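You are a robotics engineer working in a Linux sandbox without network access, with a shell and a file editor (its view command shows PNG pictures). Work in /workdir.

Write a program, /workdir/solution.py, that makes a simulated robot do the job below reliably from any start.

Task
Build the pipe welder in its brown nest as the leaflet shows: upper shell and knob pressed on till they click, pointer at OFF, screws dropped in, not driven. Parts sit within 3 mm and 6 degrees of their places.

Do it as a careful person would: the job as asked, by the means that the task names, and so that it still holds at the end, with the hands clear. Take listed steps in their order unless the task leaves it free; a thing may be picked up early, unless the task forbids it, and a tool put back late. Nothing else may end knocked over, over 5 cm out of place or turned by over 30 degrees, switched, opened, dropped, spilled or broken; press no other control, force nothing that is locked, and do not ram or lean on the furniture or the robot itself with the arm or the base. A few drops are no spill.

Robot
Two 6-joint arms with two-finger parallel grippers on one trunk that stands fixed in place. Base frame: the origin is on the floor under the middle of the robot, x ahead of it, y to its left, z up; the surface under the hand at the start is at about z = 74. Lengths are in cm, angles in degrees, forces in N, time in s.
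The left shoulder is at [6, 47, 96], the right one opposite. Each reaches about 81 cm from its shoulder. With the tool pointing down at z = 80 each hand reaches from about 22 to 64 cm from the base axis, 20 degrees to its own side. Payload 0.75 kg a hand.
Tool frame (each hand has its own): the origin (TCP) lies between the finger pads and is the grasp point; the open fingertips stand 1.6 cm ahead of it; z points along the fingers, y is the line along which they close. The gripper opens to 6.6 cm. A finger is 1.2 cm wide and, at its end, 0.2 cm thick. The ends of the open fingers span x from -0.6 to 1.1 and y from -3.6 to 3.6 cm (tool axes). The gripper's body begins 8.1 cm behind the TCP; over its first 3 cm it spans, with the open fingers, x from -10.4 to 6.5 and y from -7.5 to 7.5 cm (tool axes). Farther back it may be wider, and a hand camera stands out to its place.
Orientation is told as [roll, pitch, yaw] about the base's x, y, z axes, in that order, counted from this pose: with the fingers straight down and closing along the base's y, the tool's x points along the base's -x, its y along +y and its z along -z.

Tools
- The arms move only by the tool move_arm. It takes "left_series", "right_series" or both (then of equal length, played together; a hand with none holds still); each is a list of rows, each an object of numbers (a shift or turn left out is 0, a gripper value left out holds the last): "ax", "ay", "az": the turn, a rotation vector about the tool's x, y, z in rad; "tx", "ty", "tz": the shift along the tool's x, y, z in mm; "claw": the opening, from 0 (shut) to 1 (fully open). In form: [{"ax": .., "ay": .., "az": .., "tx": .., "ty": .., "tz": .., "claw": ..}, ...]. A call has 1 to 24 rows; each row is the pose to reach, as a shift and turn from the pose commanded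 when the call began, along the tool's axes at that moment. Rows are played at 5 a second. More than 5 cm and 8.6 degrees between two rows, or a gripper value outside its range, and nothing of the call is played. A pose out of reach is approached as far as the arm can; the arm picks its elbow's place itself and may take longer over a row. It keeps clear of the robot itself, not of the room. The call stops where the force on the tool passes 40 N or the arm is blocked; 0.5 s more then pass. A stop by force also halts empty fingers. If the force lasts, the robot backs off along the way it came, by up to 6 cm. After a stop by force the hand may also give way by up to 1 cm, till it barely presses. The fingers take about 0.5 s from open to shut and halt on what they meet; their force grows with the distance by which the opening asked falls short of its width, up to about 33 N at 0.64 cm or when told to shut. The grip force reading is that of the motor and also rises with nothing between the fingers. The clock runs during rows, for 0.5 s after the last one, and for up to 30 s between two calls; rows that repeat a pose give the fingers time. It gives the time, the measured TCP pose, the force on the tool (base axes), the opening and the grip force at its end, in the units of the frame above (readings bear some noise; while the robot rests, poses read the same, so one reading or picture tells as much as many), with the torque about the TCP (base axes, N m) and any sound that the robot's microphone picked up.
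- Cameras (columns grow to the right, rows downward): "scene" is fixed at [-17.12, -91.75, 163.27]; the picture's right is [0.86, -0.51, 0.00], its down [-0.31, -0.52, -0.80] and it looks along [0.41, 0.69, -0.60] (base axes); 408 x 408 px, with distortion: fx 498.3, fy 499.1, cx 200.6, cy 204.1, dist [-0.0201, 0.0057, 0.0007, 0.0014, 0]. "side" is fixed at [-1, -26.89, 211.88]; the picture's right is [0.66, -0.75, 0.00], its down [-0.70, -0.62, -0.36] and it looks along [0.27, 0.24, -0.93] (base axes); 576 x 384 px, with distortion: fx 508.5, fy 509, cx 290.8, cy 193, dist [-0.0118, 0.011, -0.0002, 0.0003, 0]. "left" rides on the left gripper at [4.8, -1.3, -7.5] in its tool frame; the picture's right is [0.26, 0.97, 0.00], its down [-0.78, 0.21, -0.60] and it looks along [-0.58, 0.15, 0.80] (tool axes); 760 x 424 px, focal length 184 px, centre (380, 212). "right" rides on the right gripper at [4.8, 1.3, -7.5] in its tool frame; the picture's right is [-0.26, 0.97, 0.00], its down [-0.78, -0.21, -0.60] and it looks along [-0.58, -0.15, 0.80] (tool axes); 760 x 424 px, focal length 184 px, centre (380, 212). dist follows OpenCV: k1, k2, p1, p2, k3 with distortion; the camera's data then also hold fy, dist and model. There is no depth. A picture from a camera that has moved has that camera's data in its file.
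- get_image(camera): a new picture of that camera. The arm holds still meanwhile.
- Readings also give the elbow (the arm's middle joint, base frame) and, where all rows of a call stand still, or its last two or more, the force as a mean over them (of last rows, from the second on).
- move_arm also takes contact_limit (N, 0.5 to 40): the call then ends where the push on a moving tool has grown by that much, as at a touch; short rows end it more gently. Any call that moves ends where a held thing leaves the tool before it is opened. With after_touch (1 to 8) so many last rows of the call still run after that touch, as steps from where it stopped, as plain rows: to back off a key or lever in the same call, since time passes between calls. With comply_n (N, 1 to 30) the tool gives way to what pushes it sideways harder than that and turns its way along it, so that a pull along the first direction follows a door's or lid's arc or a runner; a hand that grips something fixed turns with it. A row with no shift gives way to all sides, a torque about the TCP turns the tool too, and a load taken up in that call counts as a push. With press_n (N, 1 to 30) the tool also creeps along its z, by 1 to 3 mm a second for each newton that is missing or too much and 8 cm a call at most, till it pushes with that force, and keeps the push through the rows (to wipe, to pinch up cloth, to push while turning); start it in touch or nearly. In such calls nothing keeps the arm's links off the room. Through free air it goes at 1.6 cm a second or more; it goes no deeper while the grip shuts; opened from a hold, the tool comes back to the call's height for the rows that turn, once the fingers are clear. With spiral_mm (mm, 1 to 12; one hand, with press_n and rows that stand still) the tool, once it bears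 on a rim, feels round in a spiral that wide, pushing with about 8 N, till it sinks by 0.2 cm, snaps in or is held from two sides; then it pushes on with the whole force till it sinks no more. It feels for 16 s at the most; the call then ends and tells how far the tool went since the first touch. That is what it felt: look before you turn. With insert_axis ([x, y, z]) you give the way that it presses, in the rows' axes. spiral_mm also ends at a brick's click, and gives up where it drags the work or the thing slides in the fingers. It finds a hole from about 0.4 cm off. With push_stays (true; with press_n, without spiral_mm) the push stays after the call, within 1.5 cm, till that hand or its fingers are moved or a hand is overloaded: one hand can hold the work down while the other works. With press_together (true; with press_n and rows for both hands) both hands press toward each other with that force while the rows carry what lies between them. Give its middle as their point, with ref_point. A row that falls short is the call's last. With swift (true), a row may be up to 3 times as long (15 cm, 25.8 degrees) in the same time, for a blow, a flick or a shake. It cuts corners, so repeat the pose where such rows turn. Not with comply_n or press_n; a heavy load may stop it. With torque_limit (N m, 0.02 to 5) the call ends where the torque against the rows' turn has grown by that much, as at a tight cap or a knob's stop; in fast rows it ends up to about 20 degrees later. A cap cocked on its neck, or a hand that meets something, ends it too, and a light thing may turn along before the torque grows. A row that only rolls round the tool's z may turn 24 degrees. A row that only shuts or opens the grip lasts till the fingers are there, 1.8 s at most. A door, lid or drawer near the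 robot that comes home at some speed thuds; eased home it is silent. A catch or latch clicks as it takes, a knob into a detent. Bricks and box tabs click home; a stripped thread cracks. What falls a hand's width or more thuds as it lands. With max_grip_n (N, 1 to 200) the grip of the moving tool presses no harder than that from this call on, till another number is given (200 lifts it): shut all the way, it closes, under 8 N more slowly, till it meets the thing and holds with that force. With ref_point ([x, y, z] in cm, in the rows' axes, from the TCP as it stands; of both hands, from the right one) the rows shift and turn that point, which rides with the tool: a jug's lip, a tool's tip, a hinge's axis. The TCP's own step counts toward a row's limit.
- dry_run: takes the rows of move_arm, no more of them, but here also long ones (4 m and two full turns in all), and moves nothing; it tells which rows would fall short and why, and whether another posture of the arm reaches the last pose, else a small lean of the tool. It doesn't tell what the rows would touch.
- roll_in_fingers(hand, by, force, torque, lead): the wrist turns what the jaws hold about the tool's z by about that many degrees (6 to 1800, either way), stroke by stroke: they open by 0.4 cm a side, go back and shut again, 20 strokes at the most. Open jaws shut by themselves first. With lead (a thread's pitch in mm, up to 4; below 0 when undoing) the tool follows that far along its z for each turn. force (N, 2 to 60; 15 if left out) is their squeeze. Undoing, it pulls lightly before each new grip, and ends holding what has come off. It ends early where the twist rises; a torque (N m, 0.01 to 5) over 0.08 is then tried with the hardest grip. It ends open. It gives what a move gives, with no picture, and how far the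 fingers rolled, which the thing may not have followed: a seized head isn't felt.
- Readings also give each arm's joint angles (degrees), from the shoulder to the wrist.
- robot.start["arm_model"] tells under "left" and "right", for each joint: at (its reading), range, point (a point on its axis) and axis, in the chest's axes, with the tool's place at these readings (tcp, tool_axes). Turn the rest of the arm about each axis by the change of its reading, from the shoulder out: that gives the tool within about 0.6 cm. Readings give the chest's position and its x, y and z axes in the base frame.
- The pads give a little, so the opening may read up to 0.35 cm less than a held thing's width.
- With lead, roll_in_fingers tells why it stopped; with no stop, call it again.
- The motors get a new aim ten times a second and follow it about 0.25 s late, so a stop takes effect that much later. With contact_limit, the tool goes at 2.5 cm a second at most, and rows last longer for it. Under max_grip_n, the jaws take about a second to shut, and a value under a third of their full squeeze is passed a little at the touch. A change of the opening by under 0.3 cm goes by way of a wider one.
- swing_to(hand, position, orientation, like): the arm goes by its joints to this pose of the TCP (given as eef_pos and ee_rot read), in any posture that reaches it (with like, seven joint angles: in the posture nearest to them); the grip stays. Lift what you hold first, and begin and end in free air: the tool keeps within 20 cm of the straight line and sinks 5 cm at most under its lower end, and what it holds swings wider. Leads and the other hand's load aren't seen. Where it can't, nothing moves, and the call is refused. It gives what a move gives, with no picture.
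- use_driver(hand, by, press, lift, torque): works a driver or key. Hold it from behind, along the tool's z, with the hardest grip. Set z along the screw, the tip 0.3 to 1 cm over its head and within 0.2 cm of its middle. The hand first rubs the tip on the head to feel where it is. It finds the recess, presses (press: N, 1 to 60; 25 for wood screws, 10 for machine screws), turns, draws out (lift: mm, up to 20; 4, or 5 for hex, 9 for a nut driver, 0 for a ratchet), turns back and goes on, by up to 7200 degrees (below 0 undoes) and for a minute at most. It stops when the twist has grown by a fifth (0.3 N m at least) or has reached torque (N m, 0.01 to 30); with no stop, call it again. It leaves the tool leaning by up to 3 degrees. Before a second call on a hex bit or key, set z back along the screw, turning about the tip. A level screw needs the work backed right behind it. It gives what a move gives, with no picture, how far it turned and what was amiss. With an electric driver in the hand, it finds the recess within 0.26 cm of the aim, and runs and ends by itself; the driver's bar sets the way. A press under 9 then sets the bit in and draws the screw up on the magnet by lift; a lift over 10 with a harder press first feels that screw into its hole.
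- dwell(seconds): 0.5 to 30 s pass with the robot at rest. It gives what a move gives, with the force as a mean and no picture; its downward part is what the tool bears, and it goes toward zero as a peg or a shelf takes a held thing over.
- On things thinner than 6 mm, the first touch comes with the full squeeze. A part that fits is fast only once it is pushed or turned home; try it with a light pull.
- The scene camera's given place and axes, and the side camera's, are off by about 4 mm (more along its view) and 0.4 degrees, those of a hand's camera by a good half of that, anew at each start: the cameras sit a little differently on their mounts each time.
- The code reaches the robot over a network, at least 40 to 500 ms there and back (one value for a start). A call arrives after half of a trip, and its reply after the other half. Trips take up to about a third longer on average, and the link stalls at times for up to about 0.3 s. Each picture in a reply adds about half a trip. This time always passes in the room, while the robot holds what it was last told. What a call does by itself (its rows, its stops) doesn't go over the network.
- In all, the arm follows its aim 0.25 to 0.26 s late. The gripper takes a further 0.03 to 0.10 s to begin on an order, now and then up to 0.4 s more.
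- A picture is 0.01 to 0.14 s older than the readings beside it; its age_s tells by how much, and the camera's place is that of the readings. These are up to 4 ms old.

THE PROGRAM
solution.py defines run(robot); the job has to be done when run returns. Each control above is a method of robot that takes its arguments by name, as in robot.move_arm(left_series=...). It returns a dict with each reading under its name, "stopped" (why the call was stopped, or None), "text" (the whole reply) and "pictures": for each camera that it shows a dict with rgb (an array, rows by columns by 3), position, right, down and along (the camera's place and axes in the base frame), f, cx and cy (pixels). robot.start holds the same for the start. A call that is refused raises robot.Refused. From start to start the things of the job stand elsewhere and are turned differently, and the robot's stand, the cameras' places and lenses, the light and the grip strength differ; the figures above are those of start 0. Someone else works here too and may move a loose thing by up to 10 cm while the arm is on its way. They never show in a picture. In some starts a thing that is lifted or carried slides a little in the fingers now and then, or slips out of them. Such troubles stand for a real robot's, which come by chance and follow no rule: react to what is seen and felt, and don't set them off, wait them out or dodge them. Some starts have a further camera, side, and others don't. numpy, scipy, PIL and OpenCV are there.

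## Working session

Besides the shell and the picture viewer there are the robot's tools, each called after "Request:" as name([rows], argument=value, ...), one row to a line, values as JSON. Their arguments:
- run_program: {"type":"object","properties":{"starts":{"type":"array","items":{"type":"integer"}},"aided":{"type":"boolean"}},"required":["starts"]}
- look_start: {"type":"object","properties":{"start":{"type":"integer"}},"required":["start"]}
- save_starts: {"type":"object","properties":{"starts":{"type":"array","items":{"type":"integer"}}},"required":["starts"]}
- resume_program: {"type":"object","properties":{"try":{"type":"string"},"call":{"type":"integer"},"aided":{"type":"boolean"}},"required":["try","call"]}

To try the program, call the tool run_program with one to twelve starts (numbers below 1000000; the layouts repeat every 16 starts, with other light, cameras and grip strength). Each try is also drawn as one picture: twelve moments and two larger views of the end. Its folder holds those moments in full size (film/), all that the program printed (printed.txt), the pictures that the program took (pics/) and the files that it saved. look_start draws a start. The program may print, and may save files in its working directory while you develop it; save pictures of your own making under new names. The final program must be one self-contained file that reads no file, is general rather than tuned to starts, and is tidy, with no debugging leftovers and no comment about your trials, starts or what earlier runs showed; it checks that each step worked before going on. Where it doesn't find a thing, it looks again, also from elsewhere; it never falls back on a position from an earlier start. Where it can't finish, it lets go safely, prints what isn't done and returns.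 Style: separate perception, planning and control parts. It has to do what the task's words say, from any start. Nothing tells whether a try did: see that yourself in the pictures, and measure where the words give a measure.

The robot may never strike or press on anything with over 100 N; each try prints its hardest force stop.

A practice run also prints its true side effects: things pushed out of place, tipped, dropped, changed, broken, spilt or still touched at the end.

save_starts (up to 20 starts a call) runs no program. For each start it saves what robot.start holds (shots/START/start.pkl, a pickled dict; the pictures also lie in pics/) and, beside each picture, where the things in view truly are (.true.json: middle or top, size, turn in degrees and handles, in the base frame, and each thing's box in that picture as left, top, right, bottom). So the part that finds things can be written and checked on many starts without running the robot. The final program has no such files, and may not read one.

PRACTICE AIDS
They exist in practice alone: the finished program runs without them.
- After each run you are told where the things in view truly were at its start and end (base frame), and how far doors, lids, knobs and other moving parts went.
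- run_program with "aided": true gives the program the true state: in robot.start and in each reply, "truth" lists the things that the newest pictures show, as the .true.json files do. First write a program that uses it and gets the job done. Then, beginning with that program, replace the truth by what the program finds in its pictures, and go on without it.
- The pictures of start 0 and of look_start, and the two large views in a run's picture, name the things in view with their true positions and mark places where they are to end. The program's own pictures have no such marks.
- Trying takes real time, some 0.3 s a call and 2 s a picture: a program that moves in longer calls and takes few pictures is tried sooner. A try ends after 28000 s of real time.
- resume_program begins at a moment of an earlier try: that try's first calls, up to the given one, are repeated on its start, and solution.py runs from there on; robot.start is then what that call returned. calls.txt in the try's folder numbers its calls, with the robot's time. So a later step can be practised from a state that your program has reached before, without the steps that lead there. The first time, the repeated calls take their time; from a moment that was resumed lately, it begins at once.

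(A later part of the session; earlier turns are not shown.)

```bash
cd /workdir; cat src/a_geometry.py src/b_shapes.py
```

```text
"""Assembles the pipe welder in its nest, following the leaflet's thirteen steps.

Lengths are in cm and angles in degrees. Poses are 4 x 4 matrices. The file has five parts:
geometry, the shapes of the things, perception, arm control, and planning with the job itself.
"""
import itertools

import cv2
import numpy as np
from scipy.optimize import linprog
from scipy.spatial.transform import Rotation

cv2.setNumThreads(1)

# ======================================================================================
# Geometry
# ======================================================================================

UP = np.array([0.0, 0.0, 1.0])


def pose(position=(0, 0, 0), rotation=None):
    matrix = np.eye(4)
    matrix[:3, 3] = position
    if rotation is not None:
        matrix[:3, :3] = rotation
    return matrix


def spin(vector):
    """The rotation matrix of a rotation vector in radians."""
    return cv2.Rodrigues(np.asarray(vector, float))[0]


def spin_vector(rotation):
    """The rotation vector, in radians, of a rotation matrix."""
    return Rotation.from_matrix(rotation[:3, :3]).as_rotvec()


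def turn(axis, degrees):
    """The pose that turns about the axis 'x', 'y' or 'z', or about a given direction."""
    direction = np.eye(3)["xyz".index(axis)] if isinstance(axis, str) else unit(axis)
    return pose(rotation=spin(direction * np.radians(degrees)))


def flat_pose(x, y, z, yaw=0.0):
    return pose((x, y, z)) @ turn("z", yaw)


def inverse(matrix):
    rotation = matrix[:3, :3].T
    return pose(-rotation @ matrix[:3, 3], rotation)


def apply(matrix, points):
    return np.asarray(points, float) @ matrix[:3, :3].T + matrix[:3, 3]


def unit(vectors):
    vectors = np.asarray(vectors, float)
    return vectors / np.maximum(np.linalg.norm(vectors, axis=-1, keepdims=True), 1e-12)


def length(vector):
    return float(np.linalg.norm(vector))


def nearest_rotation(matrix):
    left, _, right = np.linalg.svd(matrix)
    return left @ right


def angle_between(first, second):
    """The angle of the turn from one pose to another."""
    cosine = (np.trace(first[:3, :3].T @ second[:3, :3]) - 1) / 2
    return float(np.degrees(np.arccos(np.clip(cosine, -1, 1))))


def yaw_of(matrix):
    return float(np.degrees(np.arctan2(matrix[1, 0] - matrix[0, 1], matrix[0, 0] + matrix[1, 1])))


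def lean_of(matrix):
    """The angle between a pose's z axis and the vertical."""
    return float(np.degrees(np.arccos(np.clip(matrix[2, 2], -1, 1))))


def wrap(degrees, period=360.0):
    return (degrees + period / 2) % period - period / 2


def nudged(matrix, step):
    """A pose shifted by step[:3] and turned about its own origin by step[3:] (outer axes)."""
    return pose(matrix[:3, 3] + step[:3], spin(step[3:]) @ matrix[:3, :3])


def difference(first, second):
    """The step that nudges the first pose into the second."""
    return np.r_[second[:3, 3] - first[:3, 3], spin_vector(second[:3, :3] @ first[:3, :3].T)]


def shifted(matrix, shift):
    return pose(matrix[:3, 3] + shift, matrix[:3, :3])


def blend(first, second, share):
    return nudged(first, difference(first, second) * share)


def circle(x, y, radius, count=16):
    angles = np.arange(count) * 2 * np.pi / count
    return np.c_[x + radius * np.cos(angles), y + radius * np.sin(angles)]


def rectangle(x0, x1, y0, y1, corner=0.0):
    if not corner:
        return np.array([[x0, y0], [x1, y0], [x1, y1], [x0, y1]], float)
    centres = rectangle(x0 + corner, x1 - corner, y0 + corner, y1 - corner)
    angles = np.radians(180 + 90 * np.arange(4)[:, None] + np.linspace(0, 90, 4))
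    return (centres[:, None] + corner * np.stack([np.cos(angles), np.sin(angles)], -1)).reshape(-1, 2)


def cross2(a, b):
    return a[..., 0] * b[..., 1] - a[..., 1] * b[..., 0]


def inset(outline, distance):
    """A counter-clockwise outline moved inward by a distance."""
    ahead = unit(np.roll(outline, -1, 0) - outline)[:, ::-1] * [-1, 1]
    behind = np.roll(ahead, 1, 0)
    return outline + distance * (ahead + behind) / (1 + np.sum(ahead * behind, 1))[:, None]


def convex_pieces(outline):
    """Splits a counter-clockwise outline into triangles and convex quadrilaterals (as indices)."""
    left = list(range(len(outline)))
    pieces = []
    while len(left) > 2:
        for size, first in itertools.product((4, 3), range(len(left))):
            ear = [left[(first + k) % len(left)] for k in range(min(size, len(left)))]
            corners = outline[ear]
            sides = np.roll(corners, -1, 0) - corners
            others = outline[[k for k in left if k not in ear]]
            if (cross2(sides, np.roll(sides, -1, 0)) > -1e-9).all() and \
                    not (cross2(sides, others[:, None] - corners) > -1e-9).all(1).any():
                break
        pieces.append(ear + ear[-1:] * (4 - len(ear)))
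        left = [k for k in left if k not in ear[1:-1]]
    return pieces


class Solid:
    """Coloured flat faces, and the lines on them that may show as edges in a picture."""

    def __init__(self, faces, colours, lines):
        self.faces = np.asarray(faces, float).reshape(-1, 4, 3)
        self.colours = np.broadcast_to(np.asarray(colours, float), (len(self.faces), 3))
        self.lines = np.asarray(lines, float).reshape(-1, 2, 3)
        self.normals = unit(np.cross(self.faces[:, 2] - self.faces[:, 0], self.faces[:, 3] - self.faces[:, 1]))

    def __add__(self, other):
        return join([self, other])

    def moved(self, matrix):
        return Solid(apply(matrix, self.faces), self.colours, apply(matrix, self.lines))

    def at(self, x=0.0, y=0.0, z=0.0):
        return self.moved(pose((x, y, z)))

    def corners(self):
        return self.faces.reshape(-1, 3)

    def main_colours(self):
        """The colours that take up much of the faces."""
        areas = np.linalg.norm(np.cross(*(self.faces[:, 2:] - self.faces[:, :2]).swapaxes(0, 1)), axis=1)
        return [colour for colour in sorted(set(map(tuple, self.colours)))
                if areas[(self.colours == colour).all(1)].sum() > 0.025 * areas.sum()]

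    def skin(self, spacing):
        """Points all over the faces, about one for each cube of a given size."""
        points = []
        for face in self.faces:
            u, v = (np.linspace(0, 1, int(2 * length(face[k] - face[0]) / spacing) + 2) for k in (1, 3))
            u, v = u[:, None, None], v[:, None]
            points.append(((face[0] * (1 - u) + face[1] * u) * (1 - v) + (face[3] * (1 - u) + face[2] * u) * v).reshape(-1, 3))
        points = np.concatenate([self.corners()] + points)
        return points[np.unique(np.rint(points / spacing), axis=0, return_index=True)[1]]


def join(solids):
    return Solid(np.concatenate([s.faces for s in solids]), np.concatenate([s.colours for s in solids]),
                 np.concatenate([s.lines for s in solids]))


def loft(layers, colour, caps=True):
    """The solid through a stack of (outline, height) layers, listed from its foot up its outside."""
    rings = np.array([np.c_[outline, np.broadcast_to(z, len(outline))] for outline, z in layers])
    ahead = np.roll(rings, -1, 1)
    faces = [np.stack([rings[:-1], ahead[:-1], ahead[1:], rings[1:]], 2).reshape(-1, 4, 3)]
    lines = [np.stack([rings, ahead], 2).reshape(-1, 2, 3), np.stack([rings[:-1], rings[1:]], 2).reshape(-1, 2, 3)]
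    if caps:
        pieces = np.array(convex_pieces(rings[-1, :, :2]))
        faces += [rings[-1][pieces], rings[0][pieces[:, ::-1]]]
    return Solid(np.concatenate(faces), colour, np.concatenate(lines))


def prism(outline, z0, z1, colour):
    return loft([(outline, z0), (outline, z1)], colour)


def block(x0, x1, y0, y1, z0, z1, colour, corner=0.0):
    return prism(rectangle(x0, x1, y0, y1, corner), z0, z1, colour)


def lathe(profile, colour, count=16):
    """The round solid with a profile of (radius, height) points."""
    return loft([(circle(0, 0, radius, count), z) for radius, z in profile], colour)


def fence(outer, inner, z0, z1, colour):
    return loft([(outer, z0), (outer, z1), (inner, z1), (inner, z0)], colour, caps=False)


def decal(outline, z, colour):
    ring = np.c_[outline, np.full(len(outline), z + 0.004)]
    return Solid(ring[np.array(convex_pieces(outline))], colour, np.stack([ring, np.roll(ring, -1, 0)], 1))
# ======================================================================================
# Shapes: the fingers, the work station and the parts
# ======================================================================================

BLACK, DARK, WHITE, GREY = (35, 35, 37), (46, 46, 47), (245, 244, 240), (185, 186, 184)
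BROWN, BENCH, STEEL = (142, 99, 79), (140, 160, 144), (195, 195, 195)
YELLOW, RED, GREEN = (248, 208, 35), (185, 65, 66), (65, 155, 90)
ORANGE, BLUE, BRASS = (230, 148, 70), (82, 122, 195), (192, 165, 92)

TIP_Z = 1.6
TIP_X = 0.35
FINGER_SIDE = np.array([
    (-0.13, 1.585, 0.2), (-2.66, -5.35, 2.3), (-2.6, -7.05, 2.73), (1.87, -7.05, 2.73), (1.92, -5.92, 2.69),
    (2.384, -5.675, 2.69), (2.663, -5.291, 2.69), (2.73, -4.82, 2.69), (2.567, -4.374, 2.69), (2.15, -3.93, 2.6),
    (1.86, -3.53, 2.48), (0.84, 1.605, 0.2)])


def fingers(gap):
    """Both fingers in the tool's frame. They taper, so that their tips stand closest together."""
    side, outer = FINGER_SIDE[:, :2], gap / 2 + FINGER_SIDE[:, 2]
    inner = gap / 2 + 0.102 * (TIP_Z - side[:, 1])
    pair = loft([(side, -outer), (side, -inner)], BLACK) + loft([(side, inner), (side, outer)], BLACK)
    return pair.moved(turn("x", 90))


BENCH_Z = 74.0
NEST = (-17.5, 17.5, -7.5, 7.5, 1.0)
RACK = (-10.5, 10.5, 11.7, 15.32, 0.4)
TRAY = (21.0, 40.0, 0.5, 17.52, 0.6)
REST = (-40.0, -21.0, 0.5, 7.52, 0.6)
PINS = [(3.41, 5.97), (9.81, 4.95), (11.01, 0.51), (5.98, -3.2), (0.76, -3.2), (3.5, -5.92)]


def plate(bounds, colour, screw_colour):
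    x0, x1, y0, y1, top = bounds
    edge = rectangle(x0, x1, y0, y1)
    layers = [(0.14, 0), (0.042, 0.042), (0, 0.14), (0, top - 0.14), (0.042, top - 0.042), (0.14, top)]
    heads = [decal(circle(x, y, 0.4, 10), top + 0.05, screw_colour)
             for x in (x0 + 0.8, x1 - 0.8) for y in (y0 + 0.8, y1 - 0.8)]
    return join([loft([(inset(edge, depth), z) for depth, z in layers], colour)] + heads)


def station_shape():
    """The fixed plates. Their frame lies on the bench under the nest: x along it, y toward the rack."""
    pin = lathe([(0.4, 1.0), (0.4, 1.78), (0.23, 2.11)], GREY, 10)
    holder = lathe([(0.6, 0.6), (0.6, 1.5)], (205, 205, 202), 12)
    return join([plate(NEST, BROWN, STEEL), plate(RACK, BROWN, STEEL), plate(REST, BROWN, STEEL),
                 plate(TRAY, (217, 220, 218), (130, 130, 130)),
                 decal(rectangle(-4.52, -0.98, 0.79, 4.83), 1.07, WHITE),
                 block(-12.5, -10.5, 1.61, 4.0, 1.0, 2.05, WHITE), block(-36.7, -34.7, 2.8, 5.2, 0.6, 1.63, WHITE),
                 block(-8.25, 8.25, 12.82, 14.23, 0.4, 1.68, BROWN),
                 block(34.75, 35.25, 12.44, 15.96, 0.6, 1.36, (170, 170, 170))]
                + [pin.at(x, y) for x, y in PINS] + [holder.at(x, 3.5) for x in (23.6, 28.2)])


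STATION = station_shape()
PLATES = join([block(*bounds[:4], 0, bounds[4], colour) for bounds, colour in (
    (NEST, BROWN), (RACK, BROWN), (REST, BROWN), (TRAY, (217, 220, 218)))])
BENCH_TOP = join([decal(rectangle(x0, x1, -19.8, 50), -0.01, colour) for x0, x1, colour in (
    (-70, 43, BENCH), (43, 43.8, (60, 50, 40)), (43.8, 50, (179, 159, 124)))])
LEAFLET = block(-21, 21, 0, 29.7, -0.3, 0, WHITE).moved(turn("x", 63.5))
LEAFLET_ROOM = join([block(-21.7, 21.7, 0.48 * z - 0.7, 20, z, z + 1, WHITE) for z in range(28)])

SHELL_EDGE = np.array([(-7.04, 5.55), (-7.04, -4.62), (-6.64, -5.39), (-2.78, -5.51), (-2.65, -0.56), (-2.1, 0.45),
                       (-1.24, 0.98), (6.29, 0.97), (6.94, 1.25), (6.97, 3.66), (5.82, 4.42), (-1.8, 4.55),
                       (-2.64, 5.47)])
NOTCHES = {0: (1, 4.11, 1.51), 8: (1, 1.69, 3.28), 10: (0, 4.15, 2.56)}
SCREW_HOLES = [(-4.735, 4.935), (-5.17, 0.16), (-6.26, -4.875), (-3.362, -4.995), (5.24, 3.445)]
FLOOR = 0.3


def shell_wall(layers, notch_z):
    """A shell's wall through (inset, height) layers; its notches reach from the rim to notch_z."""
    points, notched = [], []
    for number, (start, end) in enumerate(zip(SHELL_EDGE, np.roll(SHELL_EDGE, -1, 0))):
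        points.append(start)
        notched.append([False])
        if number in NOTCHES:
            axis, *marks = NOTCHES[number]
            points += [start + (end - start) * (mark - start[axis]) / (end[axis] - start[axis]) for mark in marks]
            notched += [[False, True], [True, False]]
    repeats, cut = [len(marks) for marks in notched], np.concatenate(notched)
    return loft([(np.repeat(inset(np.array(points), depth), repeats, 0), np.where(cut & rim, notch_z, z))
                 for depth, z, rim in layers], YELLOW, caps=False)


def lower_shell_shape():
    top, hole = 1.89, (70, 45, 15)
    wall = shell_wall([(0.83, 0, False), (0.25, 0.25, False), (0, 0.83, False), (0, top, True), (0.24, top, True),
                       (0.24, 0.83, False), (0.42, 0.42, False), (0.83, FLOOR, False)], 1.2)
    boss = lathe([(0.365, FLOOR), (0.365, 1.86)], YELLOW, 12) + decal(circle(0, 0, 0.085, 6), 1.86, hole)
    sockets = [join([lathe([(0.485, FLOOR), (0.485, 0.79)], YELLOW), decal(circle(0, 0, 0.485), 0.79, colour),
                     decal(circle(0, 0, 0.3, 12), 0.794, YELLOW), decal(circle(0, 0, 0.24, 12), 0.798, hole)]
                    ).at(-3.92, y) for y, colour in ((2.15, RED), (3.48, GREEN))]
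    pockets = [fence(rectangle(*box), inset(rectangle(*box), 0.14), FLOOR, z, YELLOW) for box, z in (
        ((-6.13, -3.78, -3.95, -0.6), 1.09), ((-1.62, 0.34, 1.42, 3.98), 1.0), ((0.62, 1.78, 1.62, 3.78), 1.0))]
    ribs = [block(2.46, 4.24, 3.34, 3.64, FLOOR, 1.2, YELLOW), block(5.84, 6.14, 1.6, 3.39, FLOOR, 1.2, YELLOW)]
    post = prism(np.array([(-0.395, -1.84), (0.395, -1.84), (0.395, -1.1), (0.14, -1.1), (0.14, -1.63),
                           (-0.14, -1.63), (-0.14, -1.1), (-0.395, -1.1)]), FLOOR, 1.49, YELLOW)
    posts = [post.moved(flat_pose(-5.98, 2.81, 0, yaw)) for yaw in (0, 180)]
    return join([wall, decal(inset(SHELL_EDGE, 0.83), FLOOR - 0.004, YELLOW)] + sockets + pockets + ribs + posts
                + [boss.at(x, y) for x, y in SCREW_HOLES])


def upper_shell_shape():
    top, radius, hole = 1.91, 0.79, (60, 35, 12)
    rounding = [(inset(SHELL_EDGE, radius * (1 - np.cos(angle))), top - radius * (1 - np.sin(angle)))
                for angle in np.radians([0, 30, 60, 90])]
    return join([shell_wall([(0, 0, True), (0, top - radius, False)], 0.62), loft(rounding, YELLOW, caps=False),
                 decal(inset(SHELL_EDGE, radius), top - 0.004, YELLOW),
                 decal(rectangle(-0.72, 3.86, 1.05, 2.63), top + 0.01, (95, 93, 90)),
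                 decal(circle(-4.955, -2.78, 0.37, 12), top, hole)]
                + [decal(circle(*SCREW_HOLES[number], 0.185, 10), top, hole) for number in (1, 4)]
                + [lathe([(0.362, 1.2), (0.362, top + 0.01)], YELLOW, 12).at(*SCREW_HOLES[number])
                   for number in (0, 2, 3)])


def heater_shape():
    half = [(1.6, 2.59), (-3.22, 2.59), (-8.0, 1.29), (-8.49, 0.69)]
    flange = prism(rectangle(-3.48, -0.05, -2.68, 2.68, 0.44), 6.48, 7.53, DARK).moved(turn("y", 90))
    return join([prism(np.array(half + [(x, -y) for x, y in half[::-1]]), 1.0, 2.56, STEEL), flange,
                 block(1.6, 6.48, -2.69, 2.69, 0, 3.48, (115, 142, 162)),
                 block(7.17, 7.84, -1.59, 1.59, 3.36, 3.51, STEEL),
                 block(7.53, 8.28, -1.2, 1.2, 1.1, 2.6, DARK), block(8.28, 8.53, -1.66, 1.66, 0.6, 2.99, DARK)]
                + [decal(circle(x, 0, 0.453, 12), 2.56, (65, 68, 67)) for x in (-7.31, -4.11, -0.72)]
                + [decal(rectangle(x - 0.076, x + 0.076, -1.48, 1.48), 3.48, (65, 85, 100)) for x in (4.1, 5.1, 6.1)])


def thermostat_shape():
    return join([block(-0.99, 0.99, -1.48, 1.48, 0, 0.26, STEEL), block(-0.95, 0.95, -1.43, 0.25, 0.26, 1.45, STEEL),
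                 lathe([(0.3, 1.45), (0.3, 4.03), (0.2, 4.2)], BRASS, 12).at(0, -0.49),
                 lathe([(0.51, 0.26), (0.51, 1.39)], WHITE, 12).at(0, 0.915)]
                + [block(-0.92, 0.92, 0.66, 1.17, z - 0.04, z, (195, 140, 102)) for z in (0.68, 1.08)])


def necked_shape(back):
    """The body, neck and flange that the rocker switch and the mains inlet share."""
    return join([block(0, 0.85, -0.94, 0.94, 0, 1.29, DARK), block(0.85, 1.25, -0.757, 0.757, 0, 1.29, DARK),
                 block(1.25, 1.48, -1.036, 1.036, 0, 1.5, DARK)]).at(back)


def inlet_shape():
    rings = [decal(circle(-0.7, y, radius, 12), 0.75 + 0.004 * layer, colour).moved(turn("y", 90))
             for y in (-0.404, 0.404)
             for layer, (radius, colour) in enumerate([(0.358, (130, 130, 130)), (0.248, DARK), (0.117, BRASS)])]
    return join([necked_shape(-0.73)] + rings)


def indicator_shape(colour):
    return lathe([(0.12, 0), (0.21, 0.17), (0.21, 0.55), (0.333, 0.55), (0.333, 0.73), (0.21, 0.73), (0.21, 2.72),
                  (0.12, 2.89)], colour, 12)


SHAPES = {
    "lower shell": lower_shell_shape(),
    "red indicator": indicator_shape(RED),
    "green indicator": indicator_shape(GREEN),
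    "lamp keeper": join([block(-0.6, 0.6, -1.3, 1.3, 0, 1.19, DARK, 0.21)]
                        + [decal(circle(0, y, 0.267, 12), 1.19, (18, 18, 18)) for y in (-0.67, 0.67)]),
    "mica shield": block(-0.094, 0.094, -1.58, 1.58, 0, 2.79, (198, 182, 140)),
    "dial thermostat": thermostat_shape(),
    "shaft bush": fence(circle(0, 0, 0.7, 20), circle(0, 0, 0.335, 20), 0, 1.19, ORANGE),
    "terminal block": join([block(-0.786, 0.786, -1.09, 1.09, 0, 1.98, WHITE)]
                           + [decal(circle(x, y, 0.234, 10), 1.98, BRASS) for x in (-0.4, 0.4) for y in (-0.55, 0.55)]),
    "blue capacitor": block(-0.38, 0.38, -0.88, 0.88, 0, 1.96, BLUE)
    + decal(rectangle(-0.2, 0.2, -0.61, 0.61), 1.96, (62, 92, 162)),
    "rocker switch": necked_shape(-0.9) + block(0.58, 0.92, -0.74, 0.74, 0.05, 1.24, RED),
    "mains inlet": inlet_shape(),
    "heater unit": heater_shape(),
    "upper shell": upper_shell_shape(),
    "pointer knob": join([lathe([(1.3, 0), (1.3, 0.86), (1.22, 1.0)], DARK, 24),
                          block(-1.125, 1.125, -0.282, 0.282, 1.0, 1.6, DARK),
                          decal(rectangle(0.22, 1.1, -0.108, 0.108), 1.6, WHITE)]),
    "screw": lathe([(0.15, 0), (0.15, 2.5), (0.275, 2.5), (0.275, 2.62), (0.17, 2.72)], STEEL, 10),
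}


class Kind:
    """What the leaflet says of a part, and how it can be held.

    seat: its place in the lower shell's frame. entry: the height over the seat at which it begins to go in.
    turns: how many turns about its axis look alike. grips: the fingertips' middle, the direction in which
    they close (a yaw) and the width between them. home: its stand in the station's frame, if it has one.
    slant: how far a part without a chamfer is tipped, so that one edge goes in first.
    drop: how far over its seat it may be let go.
    """

    def __init__(self, shape, seat, entry, turns, grips, home=None, slant=0.0, drop=0.0):
        self.shape, self.seat, self.entry = SHAPES[shape], flat_pose(*seat), entry
        self.turns, self.grips, self.slant, self.drop = turns, grips, slant, drop
        self.home = None if home is None else flat_pose(*home)
        self.low, self.high = self.shape.corners().min(0), self.shape.corners().max(0)
        self.middle = (self.low + self.high) / 2
        self.radius = length(self.high - self.low) / 2
        self.big = self.radius > 4
        self.skin = self.shape.skin(0.5 if self.big else 0.2)
        self.colours = self.shape.main_colours()

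    def alike(self):
        return [turn("z", 360 * k / self.turns) for k in range(self.turns)]

    def sides(self):
        """The ways in which the part can lie, upright first, each with how many turns then look alike."""
        if self.big:
            return [(pose(), 1)]
        yaws = {1: (0, 90, 180, 270), 2: (0, 90)}.get(self.turns, (0,))
        return ([(pose(), self.turns)] + [(turn("x", 90) @ turn("z", yaw), 1) for yaw in yaws]
                + [(turn("x", 180), self.turns)])


ROUND = 24
SHELL_IN_NEST = flat_pose(8.245, 0.0, 1.04)
STEM_GRIP = [((0, 0, 1.95), 0, 0.42)]
KINDS = {
    "lower shell": Kind("lower shell", (0, 0, 0), 0.9, 1,
                        [((-0.2, 2.74, 1.0), 90, 3.55), ((-4.86, -1.6, 1.0), 0, 4.37)]),
    "red indicator": Kind("red indicator", (-3.92, 2.15, 0), 0.79, ROUND, STEM_GRIP, (28.2, 3.5, 0.8), drop=0.2),
    "green indicator": Kind("green indicator", (-3.92, 3.48, 0), 0.79, ROUND, STEM_GRIP, (23.6, 3.5, 0.8), drop=0.2),
    "lamp keeper": Kind("lamp keeper", (-3.92, 2.815, 0.83), 2.0, 2, [((0, 0, 0.45), 0, 1.2)], drop=0.4),
    "mica shield": Kind("mica shield", (-5.98, 2.81, FLOOR), 1.12, 2, [((0, 0, 1.9), 0, 0.19)], (34.95, 14.2, 0.6),
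                        slant=2.5, drop=0.1),
    "dial thermostat": Kind("dial thermostat", (-4.955, -2.275, FLOOR), 0.76, 1, [((0, -0.5, 0.95), 0, 1.9)],
                            slant=2.5),
    "shaft bush": Kind("shaft bush", (-4.955, -2.765, 1.8), 2.65, ROUND, [((0, 0, 0.45), 0, 1.4)], drop=1.2),
    "terminal block": Kind("terminal block", (-0.64, 2.7, FLOOR), 0.65, 2,
                           [((0, 0, 1.05), 0, 1.58), ((0, 0, 1.5), 90, 2.18)], slant=3),
    "blue capacitor": Kind("blue capacitor", (1.2, 2.7, FLOOR), 0.67, 2,
                           [((0, 0, 1.3), 90, 1.76), ((0, 0, 1.45), 0, 0.76)], slant=4),
    "rocker switch": Kind("rocker switch", (3.42, 4.22, 1.2, 90), 0.66, 1,
                          [((-0.45, 0, 0.8), 90, 1.88), ((-0.15, 0, 0.8), 0, 1.82)]),
    "mains inlet": Kind("mains inlet", (6.5, 2.485, 1.2), 0.66, 1,
                        [((0.01, 0, 0.6), 0, 1.48), ((-0.3, 0, 0.8), 90, 1.88)]),
    "heater unit": Kind("heater unit", (-15.035, 2.81, 0.03), 1.26, 1, [((2.6, 0, 1.7), 90, 5.38)]),
    "upper shell": Kind("upper shell", (0, 0, 1.89), 1.0, 1,
                        [((-0.3, 2.74, 0.45), 90, 3.55), ((-4.86, -1.6, 0.45), 0, 4.37)]),
    "pointer knob": Kind("pointer knob", (-4.955, -2.775, 3.85), 0.65, 1, [((0, 0, 1.1), 90, 0.56)]
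                         + [((0, 0, 0.35), yaw, 2.6) for yaw in (0, 45, 90, 135)]),
}
KINDS.update({"screw %d" % (number + 1): Kind("screw", hole + (1.86,), 1.96, ROUND, [((0, 0, 2.0), 0, 0.45)],
                                              (3.5 * (number - 2), 13.52, 0.4), drop=0.5)
              for number, hole in enumerate(SCREW_HOLES)})
```

```bash
cd /workdir; cat src/c_vision.py src/d_scene.py src/da_station.py
```

```text
# ======================================================================================
# Perception: pictures, and fitting shapes to them
# ======================================================================================


class View:
    """A picture and the pose of its camera (x to the right, y down, z along the view)."""

    def __init__(self, picture, camera=None):
        self.rgb = picture["rgb"]
        self.focal = np.array([picture["f"], picture.get("fy", picture["f"])], float)
        self.centre = np.array([picture["cx"], picture["cy"]], float) - PIXEL_ORIGIN
        axes = nearest_rotation(np.array([picture["right"], picture["down"], picture["along"]]).T)
        self.camera = pose(picture["position"], axes) if camera is None else camera
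        self.size = np.array(self.rgb.shape[1::-1])
        self.hidden = np.zeros(self.rgb.shape[:2], np.uint8)
        self.gain = np.ones(3)
        self._smooth = None

    @property
    def eye(self):
        return self.camera[:3, 3]

    def local(self, points):
        return (np.asarray(points, float) - self.eye) @ self.camera[:3, :3]

    def project(self, points):
        local = self.local(points)
        return local[..., :2] / np.maximum(local[..., 2:], 0.3) * self.focal + self.centre

    def pixels(self):
        return np.stack(np.meshgrid(*map(np.arange, self.size)), -1)

    def rays(self, pixels):
        """Directions through pixels, scaled to unit depth."""
        flat = (np.asarray(pixels, float) - self.centre) / self.focal
        return flat @ self.camera[:3, :2].T + self.camera[:3, 2]

    def mask(self, solid, margin):
        """The pixels that a solid takes up, and a margin of pixels round them."""
        mask = np.zeros_like(self.hidden)
        for face in np.clip(self.project(solid.faces), -4000, 4000):
            cv2.fillConvexPoly(mask, np.rint(face * 8).astype(np.int32), 1, cv2.LINE_8, 3)
        return cv2.dilate(mask, np.ones((2 * margin + 1, 2 * margin + 1), np.uint8))

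    def cover(self, solid, margin):
        self.hidden = self.hidden | self.mask(solid, margin)

    def on_level(self, pixels, z):
        rays = self.rays(pixels)
        return self.eye + rays * ((z - self.eye[2]) / np.minimum(rays[..., 2], -1e-3))[..., None]

    def usable(self, pixels, margin=2):
        """Which pixels lie in the picture and aren't covered by the fingers."""
        inside = ((pixels >= margin) & (pixels <= self.size - 1 - margin)).all(-1)
        whole = np.clip(np.rint(pixels), 0, self.size - 1).astype(int)
        return inside & (self.hidden[whole[..., 1], whole[..., 0]] == 0)

    def colours(self, pixels):
        if self._smooth is None:
            self._smooth = cv2.GaussianBlur(self.rgb.astype(np.float32), (0, 0), 0.6)
        flat = pixels.reshape(-1, 2).astype(np.float32)
        padded = np.zeros((-(-max(len(flat), 1) // 256) * 256, 2), np.float32)
        padded[:len(flat)] = flat
        found = cv2.remap(self._smooth, padded.reshape(-1, 256, 2), None, cv2.INTER_LINEAR,
                          borderMode=cv2.BORDER_REPLICATE)
        return found.reshape(-1, 3)[:len(flat)].reshape(pixels.shape[:-1] + (3,)) / self.gain


PIXEL_ORIGIN = 0.5


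def cast(solid, eye, rays):
    """For each ray from the eye, the first face of a solid that it meets (or -1) and how far along."""
    corners = solid.faces - eye
    levels = np.einsum("fk,fk->f", corners[:, 0], solid.normals)
    front = np.flatnonzero(levels < -1e-9)
    faces, depths = np.full(len(rays), -1), np.full(len(rays), np.inf)
    if not len(front) or not len(rays):
        return faces, depths
    corners = corners[front]
    walls = np.cross(np.roll(corners, -1, 1), corners).astype(np.float32)
    rays32 = rays.astype(np.float32)
    inside = rays32 @ walls[:, 0].T >= 0
    for side in (1, 2, 3):
        inside &= rays32 @ walls[:, side].T >= 0
    ray, face = np.nonzero(inside)
    face = front[face]
    depth = levels[face] / np.minimum(np.einsum("nk,nk->n", rays[ray], solid.normals[face]), -1e-9)
    order = np.argsort(-depth)
    faces[ray[order]], depths[ray[order]] = face[order], depth[order]
    return faces, depths


def shaded(solid, faces):
    """The colours of faces as lit from above."""
    return solid.colours[faces] * (0.55 + 0.45 * solid.normals[faces, 2:])


def sample_lines(view, lines, spacing):
    """Evenly spaced points on the lines in a picture: each one's line, its share of that, and its normal."""
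    local = view.local(lines)
    low, high = -view.centre / view.focal, (view.size - view.centre) / view.focal
    margins = np.concatenate([local[..., :2] - low * local[..., 2:], high * local[..., 2:] - local[..., :2],
                              local[..., 2:] - 1.0], 2)
    crossings = margins[:, 0] / (margins[:, 0] - margins[:, 1] + 1e-12)
    shares = np.c_[np.where(margins[:, 0] < 0, crossings, 0).max(1), np.where(margins[:, 1] < 0, crossings, 1).min(1)]
    seen = (shares[:, 1] > shares[:, 0]) & (margins.max(1) > 0).all(1)
    ends = lines[:, :1] + (lines[:, 1:] - lines[:, :1]) * np.clip(shares, 0, 1)[..., None]
    pixels, depths = view.project(ends), view.local(ends)[..., 2]
    spans = np.linalg.norm(pixels[:, 1] - pixels[:, 0], axis=1) * seen / spacing
    marks = np.r_[0, np.cumsum(spans)]
    stops = np.arange(0.5, marks[-1])
    line = np.searchsorted(marks, stops) - 1
    edge = 0.1 / (1 + spans[line])
    along = np.clip((stops - marks[line]) / spans[line], edge, 1 - edge)
    along = along * depths[line, 0] / (along * depths[line, 0] + (1 - along) * depths[line, 1])
    normals = unit(pixels[line, 1] - pixels[line, 0])[:, ::-1] * [1, -1]
    return line, shares[line, 0] + along * (shares[line, 1] - shares[line, 0]), normals


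class Outline:
    """Points on the edges of a solid that show in a view, with the contrast expected across each."""

    def __init__(self, view, solid, place, others=None, spacing=3.0):
        lines = apply(place, solid.lines)
        line, share, normals = sample_lines(view, lines, spacing)
        points = lines[line, 0] + (lines[line, 1] - lines[line, 0]) * share[:, None]
        pixels = view.project(points)
        keep = view.usable(pixels)
        line, share, normals, points, pixels = line[keep], share[keep], normals[keep], points[keep], pixels[keep]

        world = solid.moved(place) if others is None else solid.moved(place) + others
        sides = pixels + np.array([-0.03, 0.03])[:, None, None] * normals
        faces, depths = (a.reshape(2, -1) for a in cast(world, view.eye, view.rays(sides.reshape(-1, 2))))
        depth = view.local(points)[:, 2]
        own = (faces >= 0) & (faces < len(solid.faces)) & (np.abs(depths - depth) < 0.06 + 0.002 * depth)
        depths = np.minimum(depths, 1e3)
        step = np.abs(depths[0] - depths[1]) > 0.12
        crease = np.einsum("nk,nk->n", *world.normals[faces]) < 0.8
        painted = np.abs(world.colours[faces[0]] - world.colours[faces[1]]).max(1) > 1
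        keep = own.any(0) & (depths.min(0) > depth - 0.06 - 0.002 * depth) & (step | crease | painted)
        shades = shaded(world, faces) * np.where(step & ~painted & (depths > depths[::-1]), 0.8, 1.0)[..., None]

        self.line, self.share = line[keep], share[keep]
        self.points = apply(inverse(place), points[keep])
        self.normals = normals[keep]
        self.shades = shades[:, keep]
        self.open = faces[:, keep] < 0
        self.rim = ((faces < 0) | (faces >= len(solid.faces))).any(0)[keep]
        self.painted = painted[keep]

    def __len__(self):
        return len(self.points)

    def slopes(self, view, place, offsets):
        """How strongly the picture changes as expected across each point, at offsets along its normal."""
        pixels = view.project(apply(place, self.points))
        along = self.normals[:, ::-1] * [1, -1]
        grid = pixels[:, None] + self.normals[:, None] * np.r_[offsets[0] - 0.5, offsets + 0.5][:, None]
        profile = sum(view.colours(grid + k * along[:, None]) for k in (-1, 0, 1)) / 3
        change = np.diff(profile, axis=1)
        contrast = self.shades[1] - self.shades[0]
        known = ~self.open.any(0) & (np.linalg.norm(contrast, axis=1) > 8)
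        directed = np.einsum("nok,nk->no", change, unit(contrast))
        plain = np.linalg.norm(change, axis=2)
        slopes = np.where(known[:, None], np.maximum(directed, 0.3 * plain), plain)
        usable = view.usable(grid, 0)
        return pixels, slopes * (usable[:, 1:] & usable[:, :-1])

    def matches(self, view, place, reach):
        """Up to three edges in the picture near each point: their places along its normal, and strengths."""
        offsets = np.arange(-reach - 1.0, reach + 1.5)
        pixels, slopes = self.slopes(view, place, offsets)
        before, middle, after = slopes[:, :-2], slopes[:, 1:-1], slopes[:, 2:]
        peaks = np.where((middle >= before) & (middle > after) & (before > 0) & (after > 0), middle, 0)
        finer = offsets[1:-1] + 0.5 * (after - before) / np.maximum(2 * middle - before - after, 1e-6)
        best = np.argsort(-peaks, axis=1)[:, :3]
        strengths = np.take_along_axis(peaks, best, 1)
        places = np.clip(np.take_along_axis(finer, best, 1), -reach - 1, reach + 1)
        return np.einsum("nk,nk->n", pixels, self.normals)[:, None] + places, strengths


def pick_matches(levels, places, strengths, tolerance):
    """For each point, the miss to its likeliest edge and the weight that this deserves."""
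    misses = places - levels[:, None]
    worth = strengths ** 2 / (strengths ** 2 + WEAK_EDGE ** 2)
    worth = worth * np.sqrt(strengths / np.maximum(strengths.max(1, keepdims=True), 1e-6))
    weights = worth / (1 + (misses / tolerance) ** 2) ** 2
    best = weights.argmax(1)[:, None]
    return np.take_along_axis(misses, best, 1)[:, 0], np.take_along_axis(weights, best, 1)[:, 0]


WEAK_EDGE = 7.0
EDGE_NOISE = 2.5


def level_gradients(view, points, normals, pivot):
    """How the pixels of points move along their normals when their body is nudged about a pivot."""
    local = view.local(points)
    scaled = normals * view.focal / local[:, 2:]
    by_shift = np.c_[scaled, -np.einsum("nk,nk->n", scaled, local[:, :2] / local[:, 2:])] @ view.camera[:3, :3].T
    return np.c_[by_shift, np.cross(points - pivot, by_shift)]


def belief(shift, turning, axes=None):
    """The information matrix of a pose known to within a shift and a turn (one value or three each)."""
    spreads = np.r_[np.broadcast_to(shift, 3), np.radians(np.broadcast_to(turning, 3))]
    frame = np.kron(np.eye(2), np.eye(3) if axes is None else axes[:3, :3])
    return frame @ np.diag(spreads ** -2.0) @ frame.T


def carried(information, lever):
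    """The information about a nudge, restated for a pivot that lies a lever away from the old one."""
    carry = np.eye(6)
    carry[:3, 3:] = np.cross(np.eye(3), lever)
    return carry.T @ information @ carry


class Fit:
    """A solid's pose as fitted to some views. support is the share of its edges that the pictures bear out."""

    def __init__(self, views, solid, start, prior, others=None, reaches=(5, 3, 2), spacing=3.0, expected=None):
        expected = start if expected is None else expected
        self.place, self.information, self.support, self.count = start, prior, 0.0, 0
        for number, reach in enumerate(reaches):
            if number == 0 or reaches[number - 1] > 3:
                self.outlines = [(view, Outline(view, solid, self.place, others, spacing)) for view in views]
            seen = [(view, outline) + outline.matches(view, self.place, reach)
                    for view, outline in self.outlines if len(outline) > 5]
            if not seen:
                return
            for tolerance in np.geomspace(reach, max(0.8, reach / 3), 5):
                misses, weights, gradients = map(np.concatenate, zip(*[self._pulls(*item, tolerance) for item in seen]))
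                weighted = gradients.T * weights / EDGE_NOISE ** 2
                self.information = weighted @ gradients + prior
                pull = weighted @ misses + prior @ difference(self.place, expected)
                self.place = nudged(self.place, np.linalg.solve(self.information, pull))
        self.weights, self.support, self.count = weights, float(weights.mean()), len(weights)

    def _pulls(self, view, outline, places, strengths, tolerance):
        points = apply(self.place, outline.points)
        levels = np.einsum("nk,nk->n", view.project(points), outline.normals)
        return pick_matches(levels, places, strengths, tolerance) + (
            level_gradients(view, points, outline.normals, self.place[:3, 3]),)


def slide(view, solid, place, reach, others=None, spacing=4.0):
    """Shifts a pose across the view, by up to reach pixels, to where its edges match the picture best."""
    outline = Outline(view, solid, place, others, spacing)
    if len(outline) < 6:
        return place, 0.0
    span = int(reach * 1.42) + 2
    _, slopes = outline.slopes(view, place, np.arange(-span, span + 0.5))
    worth = slopes ** 2 / (slopes ** 2 + (2 * WEAK_EDGE) ** 2)
    worth = cv2.blur(cv2.dilate(worth.astype(np.float32), np.ones((1, 3))), (3, 1))
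    steps = np.arange(-reach, reach + 0.5, 1.5)
    shifts = np.stack(np.meshgrid(steps, steps), -1).reshape(-1, 2)
    columns = np.rint(outline.normals @ shifts.T).astype(int) + span
    scores = np.take_along_axis(worth, columns, 1).mean(0)
    middle = apply(place, outline.points).mean(0)
    pixel = view.project(middle)
    old, new = unit(view.rays(np.array([pixel, pixel + shifts[scores.argmax()]])))
    return shifted(place, (new - old) * length(middle - view.eye)), float(scores.max())


class Relief:
    """The height and the colour of everything on the bench, on a grid in the station's frame."""

    CELL = 0.1
    CORNER = np.array([-62.0, -32.0])
    SIZE = (1240, 760)

    def __init__(self, station, solids):
        self.station, self.to_station = station, inverse(station)
        solid = join(solids).moved(self.to_station)
        self.tops, self.colours = np.r_[0, solid.faces[..., 2].max(1).clip(0)], np.r_[[(0, 0, 0)], solid.colours]
        self.faces = np.zeros(self.SIZE[::-1], np.uint16)
        cells = np.rint((solid.faces[..., :2] - self.CORNER) / self.CELL * 8).astype(np.int32)
        for face in np.argsort(self.tops[1:]):
            cv2.fillConvexPoly(self.faces, cells[face], int(face + 1), cv2.LINE_8, 3)
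        self.heights = self.tops.astype(np.float32)[self.faces]
        self._grown = {}

    def picture(self, view):
        """The colours that a view should show (black where they aren't known), and where it shows side walls."""
        lens = np.array([[view.focal[0], 0, view.centre[0]], [0, view.focal[1], view.centre[1]], [0, 0, 1]])
        seen, levels = np.zeros(view.hidden.shape, np.uint16), np.zeros(view.hidden.shape, np.float32)
        for level in np.arange(0, min(self.tops.max(), 6.0), 0.2):
            plane = np.c_[self.station[:3, :2] * self.CELL, apply(self.station, np.r_[self.CORNER, level]) - view.eye]
            faces = cv2.warpPerspective(self.faces, lens @ view.camera[:3, :3].T @ plane, tuple(map(int, view.size)),
                                        flags=cv2.INTER_NEAREST)
            hit = (self.tops > level - 0.05)[faces]
            seen[hit], levels[hit] = faces[hit], level
        seen[view.rays(view.pixels())[..., 2] > -0.2] = 0
        return self.colours.astype(np.float32)[seen], self.tops[seen] > levels + 0.18

    def height(self, points, margin):
        """The greatest height within a margin round each point, and the points' own heights."""
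        if margin not in self._grown:
            size = 2 * int(round(margin / self.CELL)) + 1
            disc = cv2.getStructuringElement(cv2.MORPH_ELLIPSE if margin < 1 else cv2.MORPH_RECT, (size, size))
            self._grown[margin] = cv2.dilate(self.heights, disc)
        local = apply(self.to_station, points)
        cells = np.clip(np.rint((local[:, :2] - self.CORNER) / self.CELL).astype(int), 0, np.array(self.SIZE) - 1)
        return self._grown[margin][cells[:, 1], cells[:, 0]], local[:, 2]

    def room(self, points, margin):
        """How far some points could sink before one of them met something."""
        below, own = self.height(points, margin)
        return float((own - below).min())


def settle(kind, place, ground, bias=(0, 0, 0)):
    """The pose in which a part comes to rest on the ground: flat, or tipped over a step.

    bias shifts its centre of weight.
    """
    for step in range(3):
        points, centre = apply(place, kind.skin), apply(place, kind.middle)
        below, own = ground.height(points, 0.0)
        if np.ptp(below) < 0.1 and step == 0:
            return shifted(place, (below - own).max() * UP)
        near = below - own > (below - own).max() - 1.2
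        levers = (points[near] - centre - bias)[:, :2]
        limit = 0.1 if kind.big else 0.22
        lift, *slope = linprog([1, 0, 0], -np.c_[np.ones(len(levers)), levers], (own - below)[near],
                               bounds=[(None, None), (-limit, limit), (-limit, limit)]).x
        pivot = centre + bias
        place = pose(pivot + lift * UP, spin([slope[1], -slope[0], 0])) @ pose(-pivot) @ place
        if length(slope) < 0.03:
            break
    return place


class Scene:
    """Where the station and the parts are, as far as that is known."""

    def __init__(self, station):
        self.station = station
        self.leaflet = station @ flat_pose(-4, 19, 0)
        self.places = {name: station @ kind.home for name, kind in KINDS.items() if kind.home is not None}
        self.seated = []

    def shell(self):
        return self.places["lower shell"] if self.seated else self.station @ SHELL_IN_NEST

    def seat(self, name):
        return (self.station @ SHELL_IN_NEST if name == "lower shell" else self.shell()) @ KINDS[name].seat

    def middle(self, name):
        return apply(self.places[name], KINDS[name].middle)

    def solids(self, without=(), near=None, radius=12.0):
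        return [KINDS[name].shape.moved(place) for name, place in self.places.items() if name not in without
                and (near is None or length(self.middle(name) - near) < radius + KINDS[name].radius)]

    def backdrop(self, without=(), near=None, radius=6.0):
        """What may stand before or behind a part."""
        return join([(BENCH_TOP + STATION).moved(self.station)] + self.solids(without, near, radius))

    def relief(self, without=()):
        return Relief(self.station, [STATION.moved(self.station), LEAFLET_ROOM.moved(self.leaflet)]
                      + self.solids(without))


def find_station(pictures):
    """The station's pose, roughly, from the brown plates in some pictures, and how well they match (0 to 1)."""
    cell, corner = 0.5, np.array([-10.0, -100.0])
    grid = np.stack(np.meshgrid(np.arange(240), np.arange(400)), -1) * cell + corner
    points = np.concatenate([grid, np.full(grid.shape[:2] + (1,), BENCH_Z + 0.8)], 2)
    total, count = 0.0, 1e-3
    for view in map(View, pictures):
        pixels = view.project(points)
        colours, seen = view.colours(pixels), view.usable(pixels) & (view.local(points)[..., 2] > 1)
        seen &= colours.max(2) > 45
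        redness = (colours[..., 0] - colours[..., 1]) / (colours.sum(2) + 20)
        total, count = total + seen * np.clip((redness - 0.09) / 0.05, -1, 1), count + seen
    brown = (total / count).astype(np.float32)
    best = (-1.0, None)
    for yaw in np.arange(-120, -59, 1.5):
        local = apply(turn("z", -yaw), points[:201, :121] - points[100, 60])
        inside, near = (np.any([(local[..., 0] > x0 - rim) & (local[..., 0] < x1 + rim) & (local[..., 1] > y0 - rim)
                                & (local[..., 1] < y1 + rim) for x0, x1, y0, y1, _ in (NEST, RACK, REST)], 0)
                        for rim in (0.0, 3.0))
        pattern = inside / inside.sum() - (near & ~inside) / (near & ~inside).sum()
        _, score, _, (column, row) = cv2.minMaxLoc(cv2.matchTemplate(brown, pattern.astype(np.float32), cv2.TM_CCORR))
        best = max(best, (score / 2, flat_pose(*grid[row + 100, column + 60], BENCH_Z, yaw)), key=lambda item: item[0])
    return best[::-1]
```

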